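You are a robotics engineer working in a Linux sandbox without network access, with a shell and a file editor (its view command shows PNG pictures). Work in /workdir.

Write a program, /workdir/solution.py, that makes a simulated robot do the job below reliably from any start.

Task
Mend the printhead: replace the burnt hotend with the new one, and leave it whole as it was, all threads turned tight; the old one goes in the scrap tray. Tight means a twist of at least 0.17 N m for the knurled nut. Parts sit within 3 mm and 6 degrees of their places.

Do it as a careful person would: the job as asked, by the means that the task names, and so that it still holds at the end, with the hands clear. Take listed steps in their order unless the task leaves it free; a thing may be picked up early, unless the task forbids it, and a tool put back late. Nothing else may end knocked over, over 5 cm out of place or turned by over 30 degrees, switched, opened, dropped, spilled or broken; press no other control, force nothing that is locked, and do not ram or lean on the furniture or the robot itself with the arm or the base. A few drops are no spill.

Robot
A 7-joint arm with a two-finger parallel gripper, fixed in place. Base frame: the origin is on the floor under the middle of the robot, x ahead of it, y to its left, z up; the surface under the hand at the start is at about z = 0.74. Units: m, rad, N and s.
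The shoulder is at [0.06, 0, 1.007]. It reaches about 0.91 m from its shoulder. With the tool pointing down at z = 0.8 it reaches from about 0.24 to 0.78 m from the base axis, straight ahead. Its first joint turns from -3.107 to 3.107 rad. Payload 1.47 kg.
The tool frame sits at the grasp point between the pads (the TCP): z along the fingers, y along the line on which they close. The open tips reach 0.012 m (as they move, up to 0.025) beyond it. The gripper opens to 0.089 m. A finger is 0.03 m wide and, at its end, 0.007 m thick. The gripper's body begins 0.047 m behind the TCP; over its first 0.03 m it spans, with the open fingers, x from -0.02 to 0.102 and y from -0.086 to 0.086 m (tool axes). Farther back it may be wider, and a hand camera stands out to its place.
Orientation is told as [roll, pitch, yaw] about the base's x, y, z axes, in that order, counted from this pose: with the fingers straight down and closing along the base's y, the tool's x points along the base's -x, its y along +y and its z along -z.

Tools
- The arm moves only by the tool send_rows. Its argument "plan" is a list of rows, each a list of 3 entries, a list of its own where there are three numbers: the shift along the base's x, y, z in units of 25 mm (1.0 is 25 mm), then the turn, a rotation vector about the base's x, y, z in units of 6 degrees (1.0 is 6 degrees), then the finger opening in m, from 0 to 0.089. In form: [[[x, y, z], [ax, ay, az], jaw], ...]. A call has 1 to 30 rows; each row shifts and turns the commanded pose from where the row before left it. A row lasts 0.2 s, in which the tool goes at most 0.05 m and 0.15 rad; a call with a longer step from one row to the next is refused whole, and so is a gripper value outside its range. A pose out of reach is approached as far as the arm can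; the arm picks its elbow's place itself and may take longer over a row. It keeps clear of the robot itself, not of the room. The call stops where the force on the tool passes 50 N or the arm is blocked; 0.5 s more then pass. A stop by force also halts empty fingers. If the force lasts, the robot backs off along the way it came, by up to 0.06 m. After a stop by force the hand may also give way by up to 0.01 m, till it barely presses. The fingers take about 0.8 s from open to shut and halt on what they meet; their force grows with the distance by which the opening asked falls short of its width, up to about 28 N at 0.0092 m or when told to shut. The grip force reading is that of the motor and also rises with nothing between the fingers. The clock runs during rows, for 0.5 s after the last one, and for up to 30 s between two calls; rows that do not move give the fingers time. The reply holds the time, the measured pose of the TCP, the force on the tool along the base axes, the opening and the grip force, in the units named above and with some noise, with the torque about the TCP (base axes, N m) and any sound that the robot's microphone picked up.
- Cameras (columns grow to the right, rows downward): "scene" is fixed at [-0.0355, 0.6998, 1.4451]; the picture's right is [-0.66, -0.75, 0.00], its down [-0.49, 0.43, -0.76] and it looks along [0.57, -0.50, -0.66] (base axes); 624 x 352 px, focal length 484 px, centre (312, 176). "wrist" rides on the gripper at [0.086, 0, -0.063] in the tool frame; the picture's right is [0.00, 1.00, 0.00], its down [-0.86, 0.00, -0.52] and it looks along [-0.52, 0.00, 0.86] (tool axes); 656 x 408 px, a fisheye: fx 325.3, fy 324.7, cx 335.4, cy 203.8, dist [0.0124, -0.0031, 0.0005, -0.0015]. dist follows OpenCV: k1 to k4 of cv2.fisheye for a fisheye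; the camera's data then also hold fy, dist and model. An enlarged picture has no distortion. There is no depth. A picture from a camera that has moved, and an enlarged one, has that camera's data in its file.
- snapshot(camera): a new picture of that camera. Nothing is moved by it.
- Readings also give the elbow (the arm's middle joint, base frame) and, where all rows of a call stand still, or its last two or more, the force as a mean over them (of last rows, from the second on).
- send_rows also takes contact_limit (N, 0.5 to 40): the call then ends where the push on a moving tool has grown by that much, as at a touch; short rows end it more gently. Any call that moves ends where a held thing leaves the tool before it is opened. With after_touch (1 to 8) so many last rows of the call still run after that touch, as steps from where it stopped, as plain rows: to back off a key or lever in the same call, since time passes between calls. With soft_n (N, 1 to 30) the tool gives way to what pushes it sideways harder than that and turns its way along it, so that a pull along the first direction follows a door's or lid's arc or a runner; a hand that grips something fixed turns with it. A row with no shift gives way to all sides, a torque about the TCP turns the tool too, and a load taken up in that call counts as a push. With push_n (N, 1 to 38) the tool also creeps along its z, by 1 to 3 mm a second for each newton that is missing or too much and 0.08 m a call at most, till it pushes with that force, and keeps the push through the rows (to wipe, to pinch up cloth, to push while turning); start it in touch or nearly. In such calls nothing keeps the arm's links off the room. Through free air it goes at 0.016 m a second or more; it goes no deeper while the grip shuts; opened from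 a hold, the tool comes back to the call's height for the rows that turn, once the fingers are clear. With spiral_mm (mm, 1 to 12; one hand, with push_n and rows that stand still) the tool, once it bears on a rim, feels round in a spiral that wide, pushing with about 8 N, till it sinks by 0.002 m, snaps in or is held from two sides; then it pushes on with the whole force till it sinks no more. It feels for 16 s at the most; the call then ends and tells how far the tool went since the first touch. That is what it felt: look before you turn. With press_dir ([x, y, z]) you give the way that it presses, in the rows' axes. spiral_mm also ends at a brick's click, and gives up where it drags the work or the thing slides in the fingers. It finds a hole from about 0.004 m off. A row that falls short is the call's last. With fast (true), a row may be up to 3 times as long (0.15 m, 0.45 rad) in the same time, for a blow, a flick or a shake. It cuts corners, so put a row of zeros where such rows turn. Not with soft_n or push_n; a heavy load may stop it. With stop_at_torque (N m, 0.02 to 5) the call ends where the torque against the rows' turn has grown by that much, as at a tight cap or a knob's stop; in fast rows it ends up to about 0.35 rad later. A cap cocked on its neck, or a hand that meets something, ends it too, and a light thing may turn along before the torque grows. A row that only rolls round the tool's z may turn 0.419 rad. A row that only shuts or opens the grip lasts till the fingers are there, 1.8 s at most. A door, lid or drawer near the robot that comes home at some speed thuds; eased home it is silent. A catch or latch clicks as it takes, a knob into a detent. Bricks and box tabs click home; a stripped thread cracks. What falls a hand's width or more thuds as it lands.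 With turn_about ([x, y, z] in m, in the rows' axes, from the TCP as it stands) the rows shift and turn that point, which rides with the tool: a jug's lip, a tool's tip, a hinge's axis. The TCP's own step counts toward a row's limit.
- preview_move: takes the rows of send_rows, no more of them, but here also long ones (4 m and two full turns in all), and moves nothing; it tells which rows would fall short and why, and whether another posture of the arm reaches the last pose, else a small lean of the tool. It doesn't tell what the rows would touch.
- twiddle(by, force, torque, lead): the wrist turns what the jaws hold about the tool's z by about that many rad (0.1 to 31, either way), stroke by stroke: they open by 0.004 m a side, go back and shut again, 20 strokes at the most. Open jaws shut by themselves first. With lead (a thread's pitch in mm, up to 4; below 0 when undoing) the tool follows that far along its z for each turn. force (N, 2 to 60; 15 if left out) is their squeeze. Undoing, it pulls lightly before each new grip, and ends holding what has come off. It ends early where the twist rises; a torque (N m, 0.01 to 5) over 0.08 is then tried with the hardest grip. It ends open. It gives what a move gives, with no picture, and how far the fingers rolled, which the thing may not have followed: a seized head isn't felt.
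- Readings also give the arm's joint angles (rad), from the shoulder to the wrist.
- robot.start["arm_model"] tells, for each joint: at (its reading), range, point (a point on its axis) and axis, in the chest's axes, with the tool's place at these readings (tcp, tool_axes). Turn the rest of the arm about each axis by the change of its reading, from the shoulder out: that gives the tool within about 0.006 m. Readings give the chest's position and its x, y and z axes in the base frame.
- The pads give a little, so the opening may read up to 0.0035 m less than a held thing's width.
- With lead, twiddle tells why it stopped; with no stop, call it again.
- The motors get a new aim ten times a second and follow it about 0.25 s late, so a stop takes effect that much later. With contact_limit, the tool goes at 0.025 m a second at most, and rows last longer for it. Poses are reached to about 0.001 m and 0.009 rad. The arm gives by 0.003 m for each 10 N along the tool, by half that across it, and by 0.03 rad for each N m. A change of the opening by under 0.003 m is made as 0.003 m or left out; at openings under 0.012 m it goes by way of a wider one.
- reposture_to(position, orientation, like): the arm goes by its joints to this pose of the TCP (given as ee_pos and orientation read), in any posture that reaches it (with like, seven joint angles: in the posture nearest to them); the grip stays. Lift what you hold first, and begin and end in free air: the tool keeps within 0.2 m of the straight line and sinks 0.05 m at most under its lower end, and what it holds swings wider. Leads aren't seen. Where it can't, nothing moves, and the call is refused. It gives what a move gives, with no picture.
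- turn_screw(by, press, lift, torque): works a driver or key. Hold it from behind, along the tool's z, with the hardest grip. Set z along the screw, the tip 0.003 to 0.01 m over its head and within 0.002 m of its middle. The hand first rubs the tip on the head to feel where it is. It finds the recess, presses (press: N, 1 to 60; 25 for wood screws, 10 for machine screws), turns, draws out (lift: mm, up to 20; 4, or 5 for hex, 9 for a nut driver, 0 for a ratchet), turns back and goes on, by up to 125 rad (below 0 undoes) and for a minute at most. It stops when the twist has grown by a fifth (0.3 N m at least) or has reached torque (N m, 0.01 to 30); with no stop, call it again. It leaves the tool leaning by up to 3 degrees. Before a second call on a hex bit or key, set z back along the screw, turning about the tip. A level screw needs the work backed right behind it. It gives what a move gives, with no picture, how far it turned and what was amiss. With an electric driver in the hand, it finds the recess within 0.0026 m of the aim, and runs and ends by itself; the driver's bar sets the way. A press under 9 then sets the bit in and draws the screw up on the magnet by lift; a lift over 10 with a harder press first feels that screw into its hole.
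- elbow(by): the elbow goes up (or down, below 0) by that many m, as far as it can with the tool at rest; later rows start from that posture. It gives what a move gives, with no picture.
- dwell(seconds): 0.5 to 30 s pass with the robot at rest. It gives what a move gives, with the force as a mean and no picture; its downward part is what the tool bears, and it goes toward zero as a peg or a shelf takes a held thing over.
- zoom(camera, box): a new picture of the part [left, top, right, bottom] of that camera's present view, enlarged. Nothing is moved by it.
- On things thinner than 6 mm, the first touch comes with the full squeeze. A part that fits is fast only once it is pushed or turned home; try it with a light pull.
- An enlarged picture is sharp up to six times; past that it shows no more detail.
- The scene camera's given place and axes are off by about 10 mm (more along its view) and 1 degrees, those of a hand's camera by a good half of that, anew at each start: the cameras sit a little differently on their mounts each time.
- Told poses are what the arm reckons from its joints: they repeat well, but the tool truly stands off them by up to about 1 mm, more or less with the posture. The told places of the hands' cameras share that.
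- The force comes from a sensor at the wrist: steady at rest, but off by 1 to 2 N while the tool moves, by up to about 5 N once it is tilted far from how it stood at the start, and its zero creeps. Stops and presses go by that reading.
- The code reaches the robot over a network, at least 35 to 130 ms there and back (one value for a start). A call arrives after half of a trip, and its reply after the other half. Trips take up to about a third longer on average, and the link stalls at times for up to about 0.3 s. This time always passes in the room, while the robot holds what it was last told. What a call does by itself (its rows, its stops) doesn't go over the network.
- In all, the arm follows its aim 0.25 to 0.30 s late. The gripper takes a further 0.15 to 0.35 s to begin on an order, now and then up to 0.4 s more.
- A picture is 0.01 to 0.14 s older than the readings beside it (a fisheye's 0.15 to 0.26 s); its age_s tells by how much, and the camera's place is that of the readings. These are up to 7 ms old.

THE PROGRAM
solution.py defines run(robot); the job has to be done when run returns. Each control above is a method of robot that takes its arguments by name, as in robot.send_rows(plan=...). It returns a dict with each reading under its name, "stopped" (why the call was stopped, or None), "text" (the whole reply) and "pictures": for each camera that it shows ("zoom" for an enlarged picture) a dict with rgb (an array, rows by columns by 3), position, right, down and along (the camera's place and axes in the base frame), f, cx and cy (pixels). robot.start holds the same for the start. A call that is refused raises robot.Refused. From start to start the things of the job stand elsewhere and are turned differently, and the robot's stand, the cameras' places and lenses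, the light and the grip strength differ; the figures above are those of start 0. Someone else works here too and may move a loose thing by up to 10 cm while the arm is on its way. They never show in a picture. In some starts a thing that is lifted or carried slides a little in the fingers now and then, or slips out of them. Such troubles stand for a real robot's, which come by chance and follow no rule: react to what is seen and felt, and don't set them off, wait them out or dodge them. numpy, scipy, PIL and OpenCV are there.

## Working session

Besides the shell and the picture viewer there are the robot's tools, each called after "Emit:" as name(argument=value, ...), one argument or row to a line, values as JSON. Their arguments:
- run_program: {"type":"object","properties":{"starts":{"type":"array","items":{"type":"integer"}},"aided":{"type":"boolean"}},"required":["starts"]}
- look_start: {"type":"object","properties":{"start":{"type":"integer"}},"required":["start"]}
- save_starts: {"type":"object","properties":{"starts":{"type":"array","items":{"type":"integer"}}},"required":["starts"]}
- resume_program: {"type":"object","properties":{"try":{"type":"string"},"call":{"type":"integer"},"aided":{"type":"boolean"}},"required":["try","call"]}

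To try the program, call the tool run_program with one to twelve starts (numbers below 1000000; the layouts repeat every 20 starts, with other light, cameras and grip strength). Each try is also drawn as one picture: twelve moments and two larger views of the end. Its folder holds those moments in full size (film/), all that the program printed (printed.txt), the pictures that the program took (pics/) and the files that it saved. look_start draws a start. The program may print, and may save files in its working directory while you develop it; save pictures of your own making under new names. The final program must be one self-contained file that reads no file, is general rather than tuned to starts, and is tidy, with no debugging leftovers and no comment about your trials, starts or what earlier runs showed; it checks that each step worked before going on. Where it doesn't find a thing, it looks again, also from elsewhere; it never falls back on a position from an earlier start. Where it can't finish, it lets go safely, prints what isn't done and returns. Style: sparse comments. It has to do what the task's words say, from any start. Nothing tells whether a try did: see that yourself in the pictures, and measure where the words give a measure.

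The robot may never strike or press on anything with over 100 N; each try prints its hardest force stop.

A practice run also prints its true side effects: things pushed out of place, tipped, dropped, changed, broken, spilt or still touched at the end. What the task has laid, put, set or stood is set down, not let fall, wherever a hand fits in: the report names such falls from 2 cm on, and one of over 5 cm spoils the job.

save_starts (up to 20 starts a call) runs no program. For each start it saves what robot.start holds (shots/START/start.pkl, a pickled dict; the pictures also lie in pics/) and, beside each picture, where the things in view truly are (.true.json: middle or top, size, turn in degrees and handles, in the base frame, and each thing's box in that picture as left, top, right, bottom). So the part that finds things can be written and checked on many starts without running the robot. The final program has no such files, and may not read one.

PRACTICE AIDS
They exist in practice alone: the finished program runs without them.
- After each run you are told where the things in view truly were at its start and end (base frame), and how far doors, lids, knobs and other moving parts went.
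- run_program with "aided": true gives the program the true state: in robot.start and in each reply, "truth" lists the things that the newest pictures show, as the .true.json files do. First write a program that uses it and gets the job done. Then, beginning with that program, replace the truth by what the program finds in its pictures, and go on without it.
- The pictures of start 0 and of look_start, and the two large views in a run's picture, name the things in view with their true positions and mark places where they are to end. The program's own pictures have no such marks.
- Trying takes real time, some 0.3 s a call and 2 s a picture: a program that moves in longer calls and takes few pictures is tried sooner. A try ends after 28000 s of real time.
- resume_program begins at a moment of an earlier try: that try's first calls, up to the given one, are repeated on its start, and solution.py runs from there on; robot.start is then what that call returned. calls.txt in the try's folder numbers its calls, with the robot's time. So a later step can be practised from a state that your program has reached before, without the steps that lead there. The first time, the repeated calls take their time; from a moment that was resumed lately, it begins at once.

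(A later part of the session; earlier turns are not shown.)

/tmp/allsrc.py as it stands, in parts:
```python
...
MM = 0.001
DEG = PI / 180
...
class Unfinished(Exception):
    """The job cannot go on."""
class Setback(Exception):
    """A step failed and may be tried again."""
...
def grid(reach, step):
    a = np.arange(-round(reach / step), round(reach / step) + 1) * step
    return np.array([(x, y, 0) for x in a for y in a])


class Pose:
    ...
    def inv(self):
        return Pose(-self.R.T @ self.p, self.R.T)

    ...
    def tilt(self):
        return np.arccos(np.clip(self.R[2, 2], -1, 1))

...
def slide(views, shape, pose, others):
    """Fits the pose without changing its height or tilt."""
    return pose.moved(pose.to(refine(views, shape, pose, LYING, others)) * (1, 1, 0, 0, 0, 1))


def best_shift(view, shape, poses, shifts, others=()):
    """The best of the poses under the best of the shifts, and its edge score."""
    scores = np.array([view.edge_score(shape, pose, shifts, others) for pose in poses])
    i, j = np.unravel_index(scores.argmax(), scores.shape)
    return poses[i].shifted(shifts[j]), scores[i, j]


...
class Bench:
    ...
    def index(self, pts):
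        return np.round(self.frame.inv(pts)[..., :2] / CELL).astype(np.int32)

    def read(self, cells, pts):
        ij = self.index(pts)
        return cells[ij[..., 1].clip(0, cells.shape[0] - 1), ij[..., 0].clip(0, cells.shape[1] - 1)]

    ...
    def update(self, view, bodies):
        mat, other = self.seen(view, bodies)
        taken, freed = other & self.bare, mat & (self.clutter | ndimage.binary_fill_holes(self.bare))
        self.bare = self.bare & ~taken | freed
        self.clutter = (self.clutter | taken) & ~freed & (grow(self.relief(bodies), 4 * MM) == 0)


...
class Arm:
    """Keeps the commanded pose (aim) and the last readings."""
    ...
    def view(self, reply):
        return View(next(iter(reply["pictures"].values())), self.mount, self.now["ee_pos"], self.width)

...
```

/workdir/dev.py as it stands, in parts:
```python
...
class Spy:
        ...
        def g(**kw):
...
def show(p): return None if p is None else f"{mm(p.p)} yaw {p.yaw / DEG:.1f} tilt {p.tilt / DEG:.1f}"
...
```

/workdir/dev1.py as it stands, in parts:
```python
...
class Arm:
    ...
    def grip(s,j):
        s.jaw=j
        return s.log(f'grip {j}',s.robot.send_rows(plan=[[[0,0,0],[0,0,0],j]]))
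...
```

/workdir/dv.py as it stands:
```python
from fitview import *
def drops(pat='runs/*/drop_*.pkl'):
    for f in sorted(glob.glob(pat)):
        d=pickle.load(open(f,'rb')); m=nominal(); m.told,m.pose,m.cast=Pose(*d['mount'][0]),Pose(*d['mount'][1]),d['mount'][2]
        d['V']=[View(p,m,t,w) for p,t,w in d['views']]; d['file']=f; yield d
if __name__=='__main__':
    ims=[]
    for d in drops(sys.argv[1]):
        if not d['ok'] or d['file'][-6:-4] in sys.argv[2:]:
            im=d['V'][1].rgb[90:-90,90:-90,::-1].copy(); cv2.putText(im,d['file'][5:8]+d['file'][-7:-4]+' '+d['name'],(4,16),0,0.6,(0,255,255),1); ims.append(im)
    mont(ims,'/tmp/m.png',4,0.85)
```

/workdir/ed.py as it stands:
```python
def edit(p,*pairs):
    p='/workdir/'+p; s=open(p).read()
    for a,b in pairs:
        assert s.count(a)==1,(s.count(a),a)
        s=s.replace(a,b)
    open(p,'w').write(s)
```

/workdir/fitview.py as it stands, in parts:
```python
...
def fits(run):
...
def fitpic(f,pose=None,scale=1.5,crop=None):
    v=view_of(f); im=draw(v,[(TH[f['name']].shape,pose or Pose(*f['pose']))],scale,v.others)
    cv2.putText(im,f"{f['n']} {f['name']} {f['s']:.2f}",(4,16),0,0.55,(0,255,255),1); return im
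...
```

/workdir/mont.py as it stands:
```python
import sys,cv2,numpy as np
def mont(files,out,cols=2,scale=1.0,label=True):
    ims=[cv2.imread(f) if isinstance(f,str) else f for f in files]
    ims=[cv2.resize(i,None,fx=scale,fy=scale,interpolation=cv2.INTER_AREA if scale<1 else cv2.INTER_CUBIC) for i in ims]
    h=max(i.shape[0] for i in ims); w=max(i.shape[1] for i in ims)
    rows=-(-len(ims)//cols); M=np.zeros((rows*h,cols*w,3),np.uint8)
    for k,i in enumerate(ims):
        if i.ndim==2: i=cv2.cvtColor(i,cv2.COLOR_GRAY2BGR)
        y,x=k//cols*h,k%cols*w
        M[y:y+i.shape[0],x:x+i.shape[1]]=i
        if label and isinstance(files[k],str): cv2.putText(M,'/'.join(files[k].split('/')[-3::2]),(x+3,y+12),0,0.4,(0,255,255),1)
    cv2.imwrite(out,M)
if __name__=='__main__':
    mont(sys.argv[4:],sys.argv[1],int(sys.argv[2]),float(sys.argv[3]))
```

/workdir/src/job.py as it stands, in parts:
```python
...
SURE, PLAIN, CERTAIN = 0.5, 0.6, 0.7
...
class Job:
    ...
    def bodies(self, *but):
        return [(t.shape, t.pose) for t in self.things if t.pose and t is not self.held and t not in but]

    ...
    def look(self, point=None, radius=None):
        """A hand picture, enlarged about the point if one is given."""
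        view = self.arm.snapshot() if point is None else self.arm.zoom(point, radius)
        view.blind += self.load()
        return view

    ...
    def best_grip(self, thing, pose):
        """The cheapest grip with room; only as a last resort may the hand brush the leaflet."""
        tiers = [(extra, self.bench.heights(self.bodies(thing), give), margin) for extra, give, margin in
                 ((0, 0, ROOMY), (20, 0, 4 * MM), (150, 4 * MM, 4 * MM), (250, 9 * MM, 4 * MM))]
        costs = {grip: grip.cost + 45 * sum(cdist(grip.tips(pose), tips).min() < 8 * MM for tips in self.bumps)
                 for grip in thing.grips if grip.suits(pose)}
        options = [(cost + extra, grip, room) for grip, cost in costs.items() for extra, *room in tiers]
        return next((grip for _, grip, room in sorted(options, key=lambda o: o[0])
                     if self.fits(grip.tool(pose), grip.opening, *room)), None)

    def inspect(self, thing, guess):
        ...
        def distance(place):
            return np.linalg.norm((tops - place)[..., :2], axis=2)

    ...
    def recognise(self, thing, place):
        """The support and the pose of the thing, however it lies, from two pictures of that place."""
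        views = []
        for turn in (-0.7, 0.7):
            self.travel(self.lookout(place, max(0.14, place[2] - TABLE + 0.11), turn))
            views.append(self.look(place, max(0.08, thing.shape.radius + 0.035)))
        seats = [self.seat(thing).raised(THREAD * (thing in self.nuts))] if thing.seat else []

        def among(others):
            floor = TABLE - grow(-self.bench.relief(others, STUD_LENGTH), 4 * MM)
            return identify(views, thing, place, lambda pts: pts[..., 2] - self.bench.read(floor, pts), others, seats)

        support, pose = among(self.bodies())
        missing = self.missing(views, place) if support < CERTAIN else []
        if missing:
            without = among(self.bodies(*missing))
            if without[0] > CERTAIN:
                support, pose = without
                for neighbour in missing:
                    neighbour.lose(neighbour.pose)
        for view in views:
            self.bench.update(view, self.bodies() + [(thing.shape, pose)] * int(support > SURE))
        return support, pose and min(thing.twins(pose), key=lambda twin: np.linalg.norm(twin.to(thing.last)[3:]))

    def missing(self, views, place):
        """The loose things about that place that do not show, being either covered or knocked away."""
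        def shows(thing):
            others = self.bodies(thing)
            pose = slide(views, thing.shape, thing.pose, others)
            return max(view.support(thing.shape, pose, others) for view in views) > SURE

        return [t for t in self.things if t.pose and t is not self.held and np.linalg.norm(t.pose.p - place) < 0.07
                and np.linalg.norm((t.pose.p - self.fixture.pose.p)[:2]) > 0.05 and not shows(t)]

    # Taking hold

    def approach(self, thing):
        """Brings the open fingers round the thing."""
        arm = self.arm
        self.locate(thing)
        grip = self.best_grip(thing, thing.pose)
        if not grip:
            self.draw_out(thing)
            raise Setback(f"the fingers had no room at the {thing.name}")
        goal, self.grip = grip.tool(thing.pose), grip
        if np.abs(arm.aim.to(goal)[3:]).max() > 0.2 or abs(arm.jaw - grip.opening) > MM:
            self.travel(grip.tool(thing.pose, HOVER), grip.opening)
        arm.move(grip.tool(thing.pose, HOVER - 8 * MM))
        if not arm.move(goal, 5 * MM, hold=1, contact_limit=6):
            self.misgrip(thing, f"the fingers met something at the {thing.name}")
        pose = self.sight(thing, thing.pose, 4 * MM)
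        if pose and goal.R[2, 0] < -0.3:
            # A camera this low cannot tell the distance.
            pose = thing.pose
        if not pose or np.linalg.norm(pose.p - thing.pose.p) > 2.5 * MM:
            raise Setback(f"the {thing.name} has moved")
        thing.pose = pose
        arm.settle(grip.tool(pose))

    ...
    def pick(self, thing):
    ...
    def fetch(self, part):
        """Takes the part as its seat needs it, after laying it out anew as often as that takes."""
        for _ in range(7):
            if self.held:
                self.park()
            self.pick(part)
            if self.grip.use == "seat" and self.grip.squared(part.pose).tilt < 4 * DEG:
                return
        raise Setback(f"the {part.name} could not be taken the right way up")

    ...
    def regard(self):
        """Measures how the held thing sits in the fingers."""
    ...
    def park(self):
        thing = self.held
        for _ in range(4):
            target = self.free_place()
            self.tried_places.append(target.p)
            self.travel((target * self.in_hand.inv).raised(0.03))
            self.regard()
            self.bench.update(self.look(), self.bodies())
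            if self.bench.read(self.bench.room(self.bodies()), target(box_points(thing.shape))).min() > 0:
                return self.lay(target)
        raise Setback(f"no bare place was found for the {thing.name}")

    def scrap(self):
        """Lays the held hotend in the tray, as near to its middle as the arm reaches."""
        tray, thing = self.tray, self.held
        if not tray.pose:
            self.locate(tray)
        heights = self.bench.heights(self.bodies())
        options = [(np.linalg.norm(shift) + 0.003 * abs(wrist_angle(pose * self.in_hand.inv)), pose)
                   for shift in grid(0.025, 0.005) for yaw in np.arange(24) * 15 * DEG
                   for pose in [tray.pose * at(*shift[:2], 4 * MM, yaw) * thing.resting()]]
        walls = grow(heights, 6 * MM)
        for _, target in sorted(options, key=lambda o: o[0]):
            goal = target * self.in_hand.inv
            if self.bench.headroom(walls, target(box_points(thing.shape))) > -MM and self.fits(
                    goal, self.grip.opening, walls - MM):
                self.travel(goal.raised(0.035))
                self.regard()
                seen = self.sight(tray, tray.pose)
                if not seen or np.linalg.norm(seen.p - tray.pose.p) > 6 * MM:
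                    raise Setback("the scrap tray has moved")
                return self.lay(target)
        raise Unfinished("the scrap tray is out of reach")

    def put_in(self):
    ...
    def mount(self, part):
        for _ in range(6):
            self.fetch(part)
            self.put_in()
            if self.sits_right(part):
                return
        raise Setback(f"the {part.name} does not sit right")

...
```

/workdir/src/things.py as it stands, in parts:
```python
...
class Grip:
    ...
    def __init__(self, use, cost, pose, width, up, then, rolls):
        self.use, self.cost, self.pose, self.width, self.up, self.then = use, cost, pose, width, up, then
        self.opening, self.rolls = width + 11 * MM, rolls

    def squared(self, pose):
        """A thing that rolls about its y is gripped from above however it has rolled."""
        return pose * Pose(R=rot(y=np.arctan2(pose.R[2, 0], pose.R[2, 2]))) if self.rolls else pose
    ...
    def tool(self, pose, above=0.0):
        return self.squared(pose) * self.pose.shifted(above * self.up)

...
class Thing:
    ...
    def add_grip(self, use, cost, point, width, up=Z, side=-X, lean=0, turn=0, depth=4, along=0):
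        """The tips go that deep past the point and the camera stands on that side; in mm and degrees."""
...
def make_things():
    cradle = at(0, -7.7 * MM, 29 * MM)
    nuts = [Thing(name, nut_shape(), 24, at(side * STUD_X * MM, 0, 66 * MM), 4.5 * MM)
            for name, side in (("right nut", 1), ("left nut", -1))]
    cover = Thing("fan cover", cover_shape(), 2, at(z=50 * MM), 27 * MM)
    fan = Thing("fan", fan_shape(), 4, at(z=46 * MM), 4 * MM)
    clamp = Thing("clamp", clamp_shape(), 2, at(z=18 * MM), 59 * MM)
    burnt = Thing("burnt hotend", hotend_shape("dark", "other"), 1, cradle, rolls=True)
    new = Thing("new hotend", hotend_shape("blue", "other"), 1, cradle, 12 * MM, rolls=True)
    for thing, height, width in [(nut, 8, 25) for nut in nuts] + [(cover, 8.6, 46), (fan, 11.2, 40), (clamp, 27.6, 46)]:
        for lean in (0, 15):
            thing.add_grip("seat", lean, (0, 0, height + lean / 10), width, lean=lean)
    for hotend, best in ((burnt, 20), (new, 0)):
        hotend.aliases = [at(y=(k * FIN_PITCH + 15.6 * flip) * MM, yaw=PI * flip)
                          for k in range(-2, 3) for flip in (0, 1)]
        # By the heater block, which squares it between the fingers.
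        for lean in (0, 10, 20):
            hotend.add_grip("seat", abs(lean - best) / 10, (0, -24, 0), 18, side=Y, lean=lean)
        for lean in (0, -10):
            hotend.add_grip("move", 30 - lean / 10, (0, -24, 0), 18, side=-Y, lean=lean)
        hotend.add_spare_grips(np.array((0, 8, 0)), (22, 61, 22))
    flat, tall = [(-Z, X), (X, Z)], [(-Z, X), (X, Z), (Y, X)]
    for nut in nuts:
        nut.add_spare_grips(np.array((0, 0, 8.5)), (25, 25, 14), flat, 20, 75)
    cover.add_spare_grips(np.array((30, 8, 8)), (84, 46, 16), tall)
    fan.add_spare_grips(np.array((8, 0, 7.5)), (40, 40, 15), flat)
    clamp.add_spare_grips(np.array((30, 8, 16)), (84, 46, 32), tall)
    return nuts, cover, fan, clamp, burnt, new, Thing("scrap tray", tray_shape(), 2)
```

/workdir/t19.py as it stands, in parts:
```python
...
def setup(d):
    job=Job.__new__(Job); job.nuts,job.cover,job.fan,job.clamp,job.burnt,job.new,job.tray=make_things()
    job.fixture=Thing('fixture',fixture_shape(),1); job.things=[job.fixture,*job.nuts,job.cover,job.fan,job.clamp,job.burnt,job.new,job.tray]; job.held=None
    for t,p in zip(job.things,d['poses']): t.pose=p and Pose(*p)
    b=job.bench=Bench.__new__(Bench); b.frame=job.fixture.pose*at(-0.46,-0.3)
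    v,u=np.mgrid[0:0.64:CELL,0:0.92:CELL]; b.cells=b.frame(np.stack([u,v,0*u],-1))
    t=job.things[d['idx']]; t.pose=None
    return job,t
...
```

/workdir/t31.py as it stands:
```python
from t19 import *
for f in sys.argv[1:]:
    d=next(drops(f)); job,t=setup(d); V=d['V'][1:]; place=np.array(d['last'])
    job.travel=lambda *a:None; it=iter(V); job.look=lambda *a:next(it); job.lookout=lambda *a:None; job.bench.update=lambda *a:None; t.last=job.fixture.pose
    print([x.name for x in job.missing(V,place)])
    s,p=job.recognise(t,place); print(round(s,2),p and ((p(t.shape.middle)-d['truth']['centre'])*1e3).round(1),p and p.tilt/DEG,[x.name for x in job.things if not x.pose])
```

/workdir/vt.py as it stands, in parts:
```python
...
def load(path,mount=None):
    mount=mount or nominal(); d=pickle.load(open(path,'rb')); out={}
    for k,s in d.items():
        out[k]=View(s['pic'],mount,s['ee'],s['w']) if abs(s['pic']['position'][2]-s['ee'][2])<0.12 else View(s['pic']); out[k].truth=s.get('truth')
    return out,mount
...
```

View /workdir/runs/050_start124/film.png

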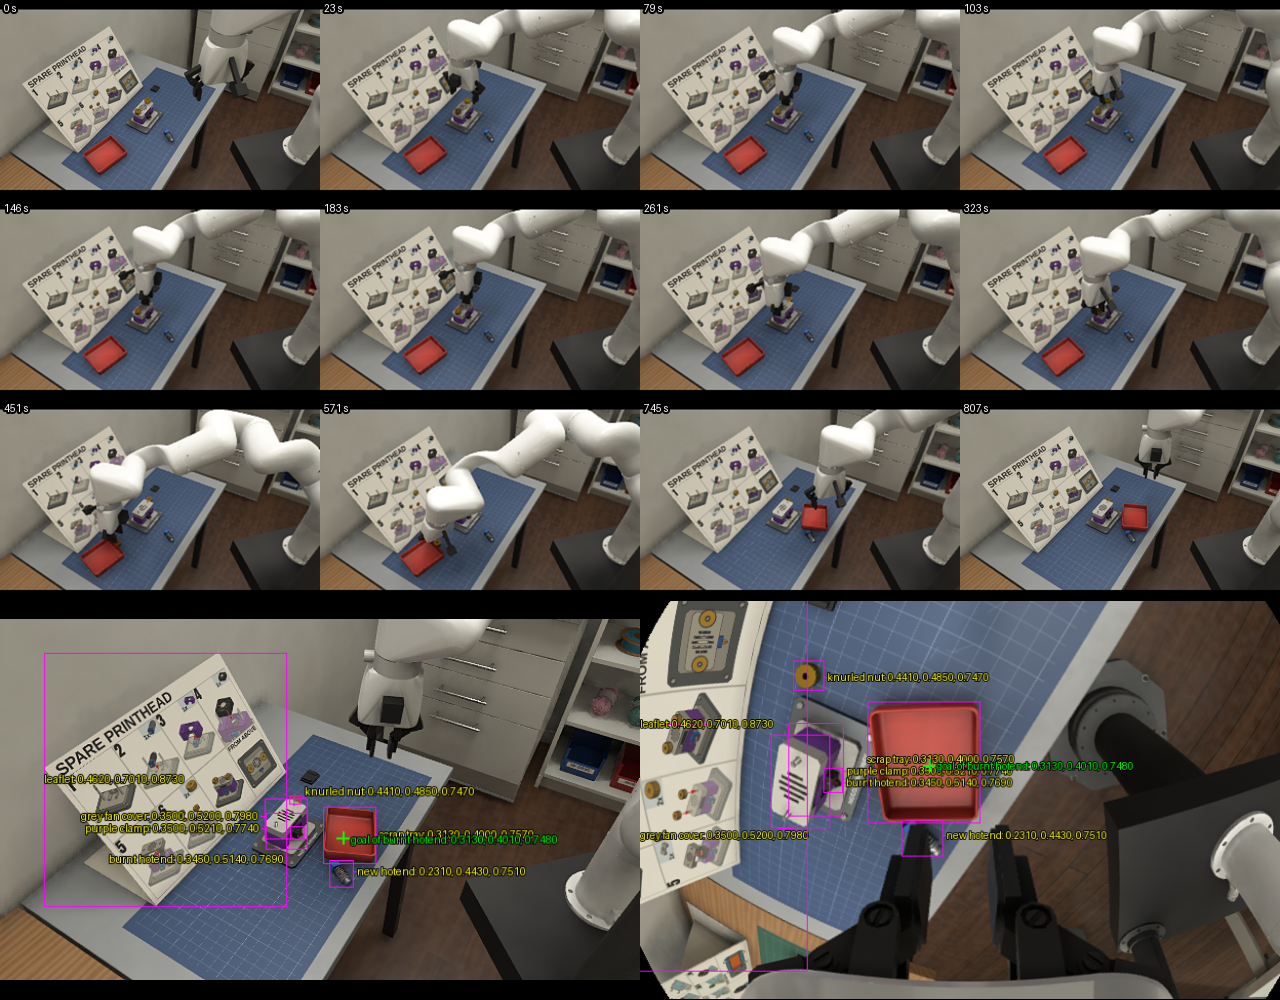

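```bash
cd /workdir; for s in 123 126 127 128; do n=$(grep -n "out of reach" runs/050_start$s/log.txt | tail -1 | cut -d: -f1); sed -n "$((n-1))p" runs/050_start$s/log.txt | cut -c1-150; done; awk '/===== take_off left/,0' runs/050_start124/log.txt | grep -E "fit#|!!|DROP|IDENT|contact_limit': 6" | sed -n '8,62p' | grep -vE "fit#" | sed -E 's/ j3,7.*//' | cut -c1-140 | head -30; python3 - <<'E'
import pickle,cv2,numpy as np,glob
from vt import *
st=pickle.load(open('runs/050_start124/state_1.pkl','rb')); print('tray rough',st['poses'][-1][0],Pose(*st['poses'][-1]).yaw/DEG)
ims=[]
for k in (1,3,5,7):
    d=pickle.load(open(f'/workdir/runs/050_start124/drop_{k:02d}.pkl','rb'))
    for v in d['views'][1:2]: ims.append(cv2.resize(v[0]['rgb'][...,::-1],(380,380)))
cv2.imwrite('/tmp/m.png',np.hstack(ims))
E
```

```text
  362  {'n': 4, 'd': [0.0, 0.0, 6.0]} t589.7 [0.1587,0.5322,0.7951] [0.004,-0.005,-0.489] [-0.9,0.5,-0.6] 0.0219 27.7 0.0 j3,7 0.466 -1.037 
!! Unfinished the scrap tray is out of reach
  378  {'n': 4, 'd': [0.0, 0.0, 6.0]} t593.6 [0.3858,0.197,0.7724] [0.03,0.264,-2.745] [0.2,-0.3,-1.0] 0.0608 27.6 0.03 j3,7 0.026 0.672 
  398  {'n': 4, 'd': [0.0, 0.0, 6.0]} t674.1 [0.3546,0.3047,0.7734] [0.002,0.0,1.285] [-0.1,-0.1,-0.1] 0.0607 27.8 0.02 j3,7 0.494 2.827 
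  282  {'contact_limit': 6, 'n': 7, 'd': [0.0, 0.0, -27.0]} t426.6 [0.2524,0.6408,0.7894] [-0.005,0.001,-2.787] [-0.3,-0.4,1.3] 0.0357 0.1 -
!! Setback the fingers met something at the left nut
IDENTIFY left nut 0.74 fx [-153.7, 13.7, 13.6] yaw 45.0 tilt 180.0 truth ([-154.5, 14.0, 7.0], 180) err 0.8 15s
  298  {'contact_limit': 6, 'n': 7, 'd': [0.0, 0.0, -27.0]} t456.5 [0.2525,0.6389,0.79] [0.0,0.0,-2.185] [-0.1,-0.7,1.5] 0.0359 0.1 0.01
!! Setback the fingers met something at the left nut
IDENTIFY left nut 0.67 fx [-154.1, 12.5, 13.6] yaw -135.0 tilt 180.0 truth ([-154.5, 14.0, 7.0], 180) err 1.4 9s
IDENTIFY left nut 0.85 fx [-153.4, 13.6, 10.8] yaw -45.4 tilt 179.0 truth ([-154.5, 14.0, 7.0], 180) err 3.0 11s
  314  {'contact_limit': 6, 'n': 7, 'd': [-0.4, 0.3, -27.0]} t490.7 [0.2532,0.6375,0.7895] [-0.01,0.021,-1.129] [-0.2,-0.6,1.0] 0.0363 0.0 0
!! Setback the fingers met something at the left nut
IDENTIFY left nut 0.82 fx [-153.7, 14.3, 12.6] yaw -61.1 tilt 178.8 truth ([-154.5, 14.0, 7.0], 180) err 1.2 11s
  330  {'contact_limit': 6, 'n': 7, 'd': [-0.3, 0.4, -27.0]} t517.9 [0.2441,0.6423,0.7912] [0.016,-0.331,-0.447] [-0.8,-0.5,1.6] 0.0359 0.0 
!! Setback the fingers met something at the left nut
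IDENTIFY left nut 0.80 fx [-154.2, 13.7, 13.6] yaw 26.6 tilt 180.0 truth ([-154.5, 14.0, 7.0], 180) err 0.5 18s
  346  {'contact_limit': 6, 'n': 7, 'd': [0.0, 0.0, -27.0]} t546.4 [0.2418,0.6403,0.7894] [0.0,-0.353,-0.173] [-0.8,0.0,0.2] 0.0363 0.0 0.0
!! Setback the fingers met something at the left nut
IDENTIFY left nut 0.81 fx [-154.3, 13.9, 13.6] yaw 0.0 tilt 180.0 truth ([-154.5, 14.0, 7.0], 180) err 0.2 11s
  362  {'contact_limit': 6, 'n': 7, 'd': [0.0, 0.0, -27.0]} t575.5 [0.2433,0.6359,0.7717] [0.003,-0.346,0.349] [0.0,0.4,1.9] 0.0363 0.0 -0.0
!! Setback the left nut slipped out of the fingers
IDENTIFY left nut 0.48 fx [108.7, -65.7, 20.2] yaw 16.6 tilt 110.5 truth ([88.6, 40.3, 7.0], 0) err 86.8 8s
IDENTIFY left nut 0.41 fx [15.0, -62.5, 12.4] yaw -91.7 tilt 90.0 truth ([88.6, 40.3, 7.0], 0) err 119.9 7s
IDENTIFY left nut 0.47 fx [57.7, -159.5, 9.2] yaw 99.7 tilt 86.6 truth ([88.6, 40.3, 7.0], 0) err 165.7 7s
IDENTIFY left nut 0.49 fx [127.8, -133.7, 12.3] yaw -79.4 tilt 90.0 truth ([88.6, 40.3, 7.0], 0) err 144.1 7s
IDENTIFY left nut 0.44 fx [14.5, -63.9, 12.4] yaw -92.6 tilt 90.0 truth ([88.6, 40.3, 7.0], 0) err 121.2 7s
IDENTIFY left nut 0.44 fx [14.5, -63.9, 12.4] yaw -92.6 tilt 90.0 truth ([88.6, 40.3, 7.0], 0) err 121.2 7s
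IDENTIFY left nut 0.49 fx [-35.4, -144.2, 36.1] yaw -115.6 tilt 99.8 truth ([88.6, 40.3, 7.0], 0) err 211.8 7s
IDENTIFY left nut 0.49 fx [57.2, -46.6, 18.5] yaw 107.9 tilt 72.2 truth ([88.6, 40.3, 7.0], 0) err 85.5 6s
IDENTIFY left nut 0.52 fx [114.9, -138.8, 14.0] yaw -62.8 tilt 86.4 truth ([88.6, 40.3, 7.0], 0) err 138.4 7s
IDENTIFY left nut 0.50 fx [43.6, -175.3, 13.6] yaw -79.8 tilt 83.7 truth ([88.6, 40.3, 7.0], 0) err 182.7 7s
IDENTIFY left nut 0.48 fx [-2.4, -62.0, 10.7] yaw -96.8 tilt 63.0 truth ([88.6, 40.3, 7.0], 0) err 132.4 7s
IDENTIFY left nut 0.42 fx [107.4, -55.6, 12.4] yaw 25.8 tilt 90.0 truth ([88.6, 40.3, 7.0], 0) err 78.6 7s
tray rough [0.2121 0.6829 0.74  ] 119.99999999999999
```

View /tmp/m.png

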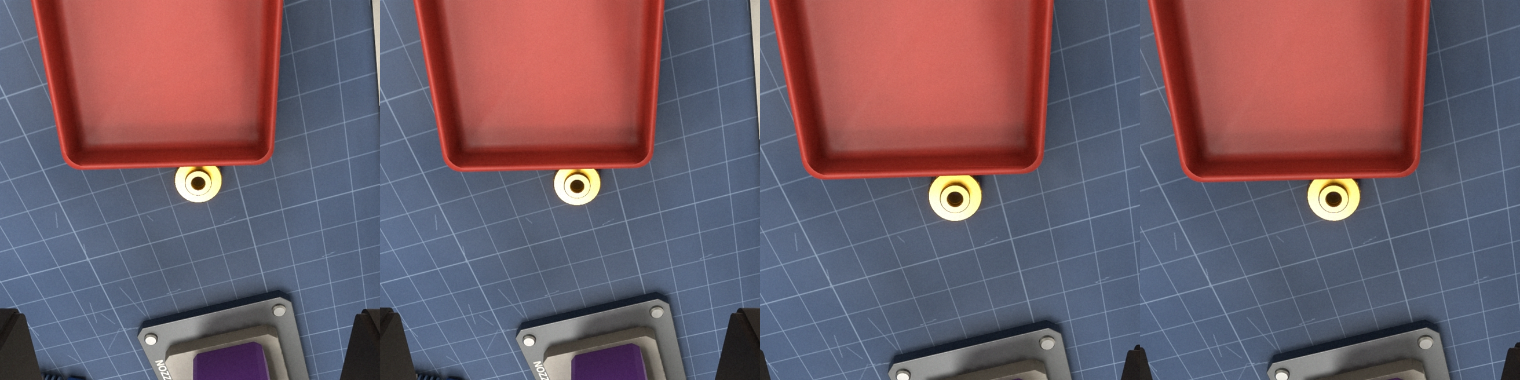

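```bash
cd /workdir; python3 - <<'E'
from t19 import *
for k in range(0,5):
    d=pickle.load(open(f'/workdir/runs/050_start124/drop_{k:02d}.pkl','rb')); print(k,d['name'],d['poses'][-1] and d['poses'][-1][0],np.round(d['last'],3))
E
awk '/===== take_off left/,0' runs/050_start124/log.txt | grep -E "fit#|!!|DROP|IDENT" | sed -n '6,16p' | cut -c1-150; awk '/===== take_off left/,0' runs/050_start124/log.txt | awk '/^  362 /,/slipped/' | sed -E 's/ j3,7.*//' | cut -c1-150 | head -14
```

```text
0 right nut [0.2121 0.6829 0.74  ] [0.257 0.616 0.748]
1 left nut [0.2121 0.6829 0.74  ] [0.25  0.637 0.774]
2 left nut [0.2121 0.6829 0.74  ] [0.248 0.639 0.774]
3 left nut [0.2121 0.6829 0.74  ] [0.248 0.639 0.774]
4 left nut [0.2121 0.6829 0.74  ] [0.248 0.639 0.774]
IDENTIFY left nut 0.84 fx [-154.0, 14.1, 13.6] yaw -135.0 tilt 180.0 truth ([-154.5, 14.0, 7.0], 180) err 0.4 15s
    fit#278 left nut support 0.84 [251.2, 638.8, 753.3] yaw 98.6 tilt 179.8 fx [-154.2, 14.0, 13.3] yaw 143.8 tilt 179.8
    fit#280 left nut support 0.86 [251.2, 638.8, 753.4] yaw 91.7 tilt 179.8 fx [-154.2, 14.1, 13.4] yaw 136.9 tilt 179.8
!! Setback the fingers met something at the left nut
IDENTIFY left nut 0.74 fx [-153.7, 13.7, 13.6] yaw 45.0 tilt 180.0 truth ([-154.5, 14.0, 7.0], 180) err 0.8 15s
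    fit#294 left nut support 0.84 [251.6, 639.0, 753.8] yaw -106.2 tilt 179.9 fx [-154.1, 14.5, 13.8] yaw -61.0 tilt 179.9
    fit#296 left nut support 0.87 [251.8, 639.0, 753.7] yaw -101.3 tilt 179.9 fx [-153.9, 14.6, 13.7] yaw -56.1 tilt 179.9
!! Setback the fingers met something at the left nut
IDENTIFY left nut 0.67 fx [-154.1, 12.5, 13.6] yaw -135.0 tilt 180.0 truth ([-154.5, 14.0, 7.0], 180) err 1.4 9s
    fit#307 scrap tray support 0.48 [212.1, 682.7, 740.0] yaw 120.1 tilt 0.0 fx [-212.9, 17.3, 0.0] yaw 165.3 tilt 0.0
    fit#307 scrap tray support 0.37 [212.1, 682.7, 740.0] yaw 120.1 tilt 0.0 fx [-212.9, 17.3, 0.0] yaw 165.3 tilt 0.0
  362  {'contact_limit': 6, 'n': 7, 'd': [0.0, 0.0, -27.0]} t575.5 [0.2433,0.6359,0.7717] [0.003,-0.346,0.349] [0.0,0.4,1.9] 0.0363 0.0 -0.02
    fit#363 left nut support 0.79 [252.8, 638.7, 753.6] yaw 163.4 tilt 179.9 fx [-153.0, 15.1, 13.6] yaw -151.4 tilt 179.9
  364  {'n': 1, 'd': [-0.3, -0.3, -0.7]} t576.6 [0.2429,0.6357,0.7717] [0.004,-0.354,0.348] [0.4,0.6,3.5] 0.0363 0.7 -0.03
  365  {'n': 1, 'd': [0.0, 0.0, 0.0]} t582.2 [0.2422,0.6357,0.7726] [0.0,-0.351,0.358] [-0.6,0.2,4.6] 0.0273 28.1 -0.02
  366  {'n': 4, 'd': [0.0, 0.0, 6.0]} t583.7 [0.2428,0.6345,0.7749] [-0.005,-0.349,0.36] [-0.6,-0.2,-1.3] 0.0273 27.5 -0.01
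  367  {'n': 1, 'd': [0.0, 0.0, 4.9]} t584.6 [0.243,0.6348,0.78] [-0.005,-0.349,0.36] [-0.4,-0.1,-1.6] 0.0273 27.8 -0.01
  368  {'n': 27, 'd': [112.3, -251.4, 19.1]} t590.6 [0.3558,0.3847,0.7996] [-0.012,0.958,-0.799] [-0.1,0.1,-1.1] 0.0027 25.0 -0.01
!! Setback the left nut slipped out of the fingers
```

```bash
cd /workdir; awk '/===== mount fan cover/,0' runs/050_start122/log.txt | awk '/had no room/,0' | grep -E "fit#|!!|DROP|IDENT|contact_limit': 2.5|contact_limit': 6" | sed -E 's/ j3,7.*//; s/\] yaw [-0-9.]+ tilt [0-9.]+ fx/] fx/; s/fan cover //' | cut -c1-135 | sed -n '1,26p'
```

```text
!! Setback the fingers had no room at the fan cover
IDENTIFY 0.92 fx [-62.4, 89.7, 16.0] yaw -166.0 tilt 180.0 truth ([-62.5, 89.9, 8.0], 180) err 0.2 22s
    fit#530 support 0.99 [555.0, 281.6, 755.7] fx [-62.2, 89.9, 15.7] yaw -2.6 tilt 179.7
  532  {'contact_limit': 6, 'n': 7, 'd': [0.0, 0.0, -27.0]} t914.0 [0.5508,0.3045,0.7674] [0.002,0.004,-1.389] [0.5,-0.3,-0.1] 0.0567 0
    fit#533 support 0.99 [555.1, 281.5, 755.7] fx [-62.0, 90.1, 15.7] yaw -23.4 tilt 179.8
    fit#541 (held) support 0.99 [357.0, 287.5, 786.1] fx [-67.8, -108.1, 46.1] yaw 96.5 tilt 179.9
  544  {'contact_limit': 2.5, 'n': 14, 'd': [0.0, 0.0, -13.3]} t931.4 [0.3571,0.3103,0.7679] [-0.002,-0.002,-1.578] [0.5,-0.4,0.0] 0.04
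    fit#548 support 0.98 [357.1, 288.2, 756.1] fx [-68.5, -108.0, 16.1] yaw -6.0 tilt 179.6
  550  {'contact_limit': 6, 'n': 7, 'd': [0.0, 0.0, -27.0]} t944.6 [0.3573,0.2486,0.7707] [-0.002,-0.527,1.576] [1.3,-0.4,-0.2] 0.0564 
    fit#551 support 0.99 [357.2, 288.5, 756.1] fx [-68.8, -107.9, 16.1] yaw 0.2 tilt 179.6
    fit#559 (held) support 0.92 [397.4, 96.6, 810.3] fx [123.1, -67.5, 70.3] yaw -0.3 tilt 79.0
    fit#562 (held) support 0.91 [357.5, 296.1, 812.1] fx [-76.4, -107.6, 72.1] yaw -0.6 tilt 90.0
  565  {'contact_limit': 2.5, 'n': 13, 'd': [0.0, 0.0, -12.9]} t966.9 [0.3577,0.3108,0.8264] [0.009,0.852,1.574] [0.2,-0.6,1.1] 0.046 2
    fit#569 support 0.31 [358.1, 294.7, 782.1] fx [-75.0, -107.0, 42.1] yaw -0.3 tilt 89.7
IDENTIFY 0.97 fx [-34.9, -107.8, 14.9] yaw 127.8 tilt 179.8 truth ([-35.3, -108.0, 8.0], 180) err 1.1 22s
    fit#582 support 0.96 [357.4, 255.4, 755.9] fx [-35.7, -107.6, 15.9] yaw -12.3 tilt 179.6
  584  {'contact_limit': 6, 'n': 7, 'd': [-0.0, -0.1, -27.0]} t1025.5 [0.3577,0.2174,0.769] [-0.002,-0.524,1.571] [1.2,-0.4,-0.3] 0.056
    fit#585 support 0.82 [358.5, 260.9, 755.2] fx [-41.2, -106.5, 15.2] yaw -61.6 tilt 179.8
    fit#595 (held) support 0.92 [397.2, 97.5, 811.2] fx [122.1, -67.6, 71.2] yaw -0.3 tilt 79.2
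    fit#598 (held) support 0.92 [357.5, 304.8, 811.9] fx [-85.1, -107.6, 71.9] yaw 0.1 tilt 90.0
  601  {'contact_limit': 2.5, 'n': 13, 'd': [0.0, 0.0, -12.7]} t1048.9 [0.3575,0.3178,0.8242] [-0.007,0.864,1.566] [0.2,-0.8,0.8] 0.046
    fit#605 support 0.32 [358.0, 298.0, 781.7] fx [-78.4, -107.0, 41.7] yaw -0.0 tilt 90.2
IDENTIFY 0.97 fx [-42.4, -107.4, 15.3] yaw -22.2 tilt 179.8 truth ([-42.3, -107.0, 8.0], 180) err 0.7 20s
    fit#618 support 0.96 [357.8, 262.7, 755.9] fx [-43.0, -107.2, 15.9] yaw -13.8 tilt 179.6
  620  {'contact_limit': 6, 'n': 7, 'd': [-0.1, 0.0, -27.0]} t1106.1 [0.3574,0.2233,0.7691] [0.003,-0.527,1.573] [1.3,0.0,-0.4] 0.0564 
    fit#621 support 0.82 [358.8, 266.8, 755.4] fx [-47.1, -106.3, 15.4] yaw -23.4 tilt 179.8
```

```bash
cd /workdir; python3 - <<'E'
from fitview import *
F=[f for f in fits('050_start122') if f['n'] in (551,559,562,569)]
mont([fitpic(f,scale=0.6) for f in F],'/tmp/fit.png',4)
E
awk '/^  552 /,/^  570 /' runs/050_start122/log.txt | grep -v fit# | sed -E "s/ j3,7.*//; s/'//g" | cut -c1-135;  awk '/===== mount fan cover/,0' runs/050_start122/log.txt | grep -E "\(held\)|support 0.[0-5]" | sed -E 's/.*support/s/; s/\[.*tilt/tilt/' | tr '\n' ';' | cut -c1-900
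```

```text
  552  {n: 1, d: [-0.3, 0.0, -0.5]} t946.2 [0.3573,0.2486,0.7696] [0.002,-0.519,1.566] [1.2,-0.1,-0.4] 0.0564 0.1 0.09
  553  {n: 1, d: [-0.2, 0.0, 0.2]} t947.1 [0.3559,0.249,0.7697] [-0.002,-0.527,1.567] [0.8,-0.5,-0.4] 0.0564 0.1 0.07
  554  {n: 1, d: [0.6, -0.2, 0.2]} t948.0 [0.357,0.2484,0.7697] [-0.002,-0.527,1.567] [1.2,-0.3,-0.4] 0.0564 0.1 0.1
  555  {n: 1, d: [0.0, 0.0, 0.0]} t950.1 [0.3573,0.2484,0.7708] [0.0,-0.525,1.566] [0.3,-0.5,2.4] 0.046 27.6 0.08
  556  {n: 4, d: [0.0, 0.0, 6.0]} t951.5 [0.3567,0.2487,0.7761] [0.0,-0.524,1.565] [1.1,-0.2,-0.8] 0.046 28.4 0.08
  557  {n: 1, d: [0.0, 0.0, 7.4]} t952.6 [0.3567,0.2482,0.7829] [0.0,-0.524,1.565] [1.2,0.0,-0.8] 0.046 27.3 0.09
  558  {n: 19, d: [39.9, -129.9, 68.6]} t957.1 [0.3976,0.1193,0.8522] [0.0,1.044,1.569] [-0.3,-0.8,0.0] 0.046 27.8 0.04
  561  {n: 15, d: [-39.8, 191.5, 5.6]} t961.7 [0.3578,0.3104,0.8576] [0.009,0.85,1.576] [0.1,-0.5,-0.1] 0.046 28.1 0.0
  564  {contact_limit: 5, n: 7, d: [-0.1, -0.0, -25.0]} t964.6 [0.3575,0.3105,0.8324] [0.009,0.852,1.576] [0.0,-0.3,0.1] 0.046 27.0 0.0
  565  {contact_limit: 2.5, n: 13, d: [0.0, 0.0, -12.9]} t966.9 [0.3577,0.3108,0.8264] [0.009,0.852,1.574] [0.2,-0.6,1.1] 0.046 28.0 -0
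  566  {n: 1, d: [0.0, 0.0, 0.0]} t968.2 [0.3577,0.3108,0.8264] [0.009,0.852,1.574] [0.0,-0.4,0.5] 0.0564 0.0 0.0
  567  {n: 5, d: [0.0, 0.0, 35.0]} t969.9 [0.358,0.3103,0.8613] [0.007,0.852,1.574] [-0.3,-0.3,0.0] 0.0564 0.0 0.03
  568  {n: 12, d: [-0.7, -42.2, 2.4]} t973.0 [0.3574,0.2683,0.8633] [-0.002,-0.522,1.569] [1.2,-0.1,-0.5] 0.0564 0.1 0.09
  570  {n: 1, d: [0.0, 0.0, 3.0]} t974.6 [0.3573,0.2682,0.8666] [0.0,-0.522,1.569] [1.2,-0.1,-0.4] 0.0564 0.0 0.09
s 0.99 tilt 179.9;s 0.92 tilt 79.0;s 0.91 tilt 90.0;s 0.31 tilt 89.7;s 0.92 tilt 79.2;s 0.92 tilt 90.0;s 0.32 tilt 90.2;s 0.91 tilt 78.7;s 0.89 tilt 89.8;s 0.37 tilt 89.4;s 0.90 tilt 78.9;s 0.89 tilt 89.7;s 0.31 tilt 89.5;s 0.89 tilt 79.4;s 0.90 tilt 81.6;s 0.34 tilt 89.9;s 0.92 tilt 79.3;s 0.93 tilt 89.9;s 0.32 tilt 89.9;s 0.90 tilt 79.2;s 0.88 tilt 89.8;s 0.26 tilt 90.4;s 0.92 tilt 79.4;s 0.91 tilt 90.2;s 0.39 tilt 90.3;s 0.92 tilt 78.8;s 0.92 tilt 90.1;s 0.28 tilt 90.0;s 0.90 tilt 79.4;s 0.91 tilt 90.2;s 0.29 tilt 90.3;s 0.98 tilt 179.5;s 0.91 tilt 79.3;s 0.91 tilt 90.0;s 0.37 tilt 90.1;s 0.91 tilt 78.8;s 0.93 tilt 90.0;s 0.30 tilt 90.1;s 0.88 tilt 79.2;s 0.93 tilt 90.1;s 0.28 tilt 89.9;s 0.98 tilt 179.6;s 0.90 tilt 79.2;s 0.91 tilt 89.8;s 0.33 tilt 89.8;s 0.92 tilt 79.2;s 0.94 tilt 89.9;s 0.38 tilt 89.9;s 0.90 tilt 80.0;s 0.93 tilt 89.8;s 0.45 tilt 90.3;s 1.00 tilt 0.4;s 0.97 tilt 0.
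```

View /tmp/fit.png

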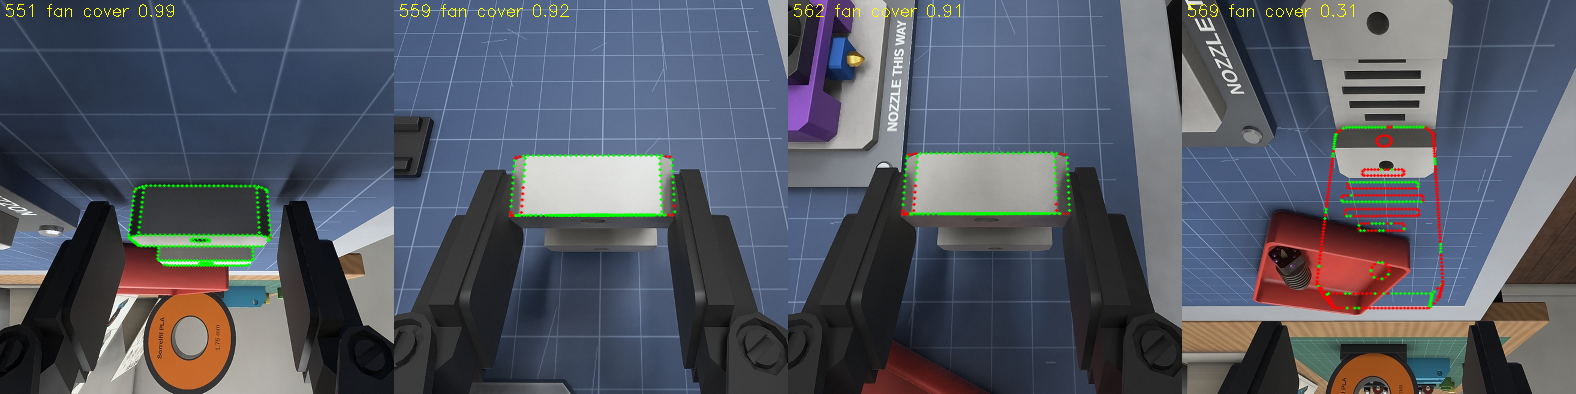

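```bash
cd /workdir; python3 - <<'E'
from ed import edit
s=open('src/job.py').read()
a=s.index("    def missing(self"); b=s.index("    # Taking hold")
new='''    def recheck(self, views, place):
        """Corrects the poses of the loose things about that place; tells which parts among them do not show."""
        missing = []
        for thing in self.things:
            if (thing.pose and thing is not self.held and np.hypot(*self.fixture.pose.inv(thing.pose.p)[:2]) > 0.05
                    and np.linalg.norm(thing.pose.p - place) < thing.shape.radius + 0.05):
                shape, others = thing.shape, self.bodies(thing)
                pose, _ = best_shift(views[0], shape, [thing.pose], grid(10 * MM, MM), others)
                pose = slide(views, shape, pose, others)
                if max(view.support(shape, pose, others) for view in views) > PLAIN:
                    thing.pose = pose
                elif thing is not self.tray:
                    missing.append(thing)
        return missing

'''
open('src/job.py','w').write(s[:a]+new+s[b:])
edit('src/job.py',
("""        support, pose = among(self.bodies())
        missing = self.missing(views, place) if support < CERTAIN else []
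        if missing:
""","""        missing = self.recheck(views, place)
        support, pose = among(self.bodies())
        if missing and support < CERTAIN:
            # They may have been knocked away, not just covered.
"""),
("""        return next((grip for _, grip, room in sorted(options, key=lambda o: o[0])
                     if self.fits(grip.tool(pose), grip.opening, *room)), None)
""","""        return next((grip for _, grip, room in sorted(options, key=lambda o: o[0])
                     if all(self.fits(grip.tool(pose), w, *room) for w in (grip.opening, grip.width - 3 * MM))), None)
"""),
('"""The cheapest grip with room; only','"""The cheapest grip with room to open and to shut; only'),
("""        if pose and goal.R[2, 0] < -0.3:
            # A camera this low cannot tell the distance.
            pose = thing.pose
""","""        if pose and grip.edge_on:
            pose = thing.pose
"""),
("""            self.regard()
            self.bench.update(self.look(), self.bodies())
""","""            if not self.grip.edge_on:
                self.regard()
            self.bench.update(self.look(), self.bodies())
"""),
("""        raise Unfinished("the scrap tray is out of reach")
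""","""        self.park()
        raise Setback("the scrap tray is out of reach")
"""),
("""                return
            self.pick(part)
        self.scrap()
""","""                return
            self.fetch(part)
        self.scrap()
"""))
edit('src/things.py',
("""        self.opening, self.rolls = width + 11 * MM, rolls
""","""        self.opening, self.rolls = width + 11 * MM, rolls
        # With its camera this low, a picture tells neither the thing's distance nor its tilt.
        self.edge_on = pose.R[:, 0] @ up < -0.3
"""),
("""    for hotend, best in ((burnt, 20), (new, 0)):
""","""    for hotend, costs in ((burnt, (24, 12, 0)), (new, (0, 1, 2))):
"""),
("""        for lean in (0, 10, 20):
            hotend.add_grip("seat", abs(lean - best) / 10, (0, -24, 0), 18, side=Y, lean=lean)
""","""        for lean, cost in zip((0, 10, 20), costs):
            hotend.add_grip("seat", cost, (0, -24, 0), 18, side=Y, lean=lean)
"""),
("""hotend.add_grip("move", 30 - lean / 10,""","""hotend.add_grip("move", 45 - lean / 10,"""))
E
awk 'length>120' src/*.py
cat > t32.py <<'E'
from t19 import *
# offline: which grips are chosen in saved states, old vs new rule
import types
def job_of(path):
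    st=pickle.load(open(path,'rb')); job,_=setup(dict(poses=st['poses'],idx=1)); 
    for t,p in zip(job.things,st['poses']): t.pose=p and Pose(*p)
    b=job.bench; b.frame=Pose(*st['bench'][0]); b.bare,b.clutter,b.leaflet=st['bench'][1],st['bench'][2],st['bench'][3].astype(float)
    a=job.arm=Arm.__new__(Arm); a.shoulder=st['shoulder']; job.bumps=[]
    return job
if __name__=='__main__':
  for r in sorted(glob.glob('runs/045_start*')):
    out=[]
    for k,i in ((1,1),(2,2),(3,3),(4,4),(5,5),(6,6),(7,7),(8,5),(9,4),(10,3),(11,1),(12,2)):
        job=job_of(f'{r}/state_{k}.pkl'); t=job.things[i]; g=job.best_grip(t,t.pose); out.append(g and f"{g.use[0]}{np.arcsin(g.pose.R[2,0])/DEG:.0f}")
    print(r[-2:],*out)
E
python3 t32.py; sed -i 's/job.missing(V,place)/job.recheck(V,place)/' t31.py; python3 t31.py runs/047_start110/drop_04.pkl runs/047_start116/drop_01.pkl runs/050_start124/drop_0[13].pkl
```

```text
51 s0 s0 s0 s0 s0 s20 s0 s0 s0 s0 s0 s0
53 s0 s0 s0 s0 s0 s20 m0 s0 s0 s0 s0 s0
54 s0 s0 s0 s0 s0 s20 s0 s0 s0 s0 s0 s0
59 s0 s0 s0 s0 s0 s20 m0 s0 s0 s0 s0 s0
63 s0 s0 s0 s0 s0 s20 s0 s0 s0 s0 s0 s0
65 s0 s0 s0 s0 s0 s20 s0 s0 s0 s0 s0 s0
66 s0 s0 s0 s0 s0 s20 m0 s0 s0 s0 s0 s0
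69 s0 s0 s0 s0 s0 s20 s0 s0 s0 s0 s0 s0
71 s0 s0 s0 s0 s0 s20 s0 s0 s0 s0 s0 s0
77 s0 s0 s0 s0 s0 s20 s0 s0 s0 s0 s0 s0
['new hotend']
0.92 [-0.2 -0.  -1.1] 174.24932997756497 ['clamp', 'new hotend']
['right nut']
0.97 [ 0.5 -0.4 -0.8] 179.91550766499904 ['fan cover']
[]
0.84 [ 0.4 -0.4 -0.2] 180.0 ['left nut']
[]
0.9 [ 0.3 -1.  -3. ] 178.37978268345574 ['left nut']
```

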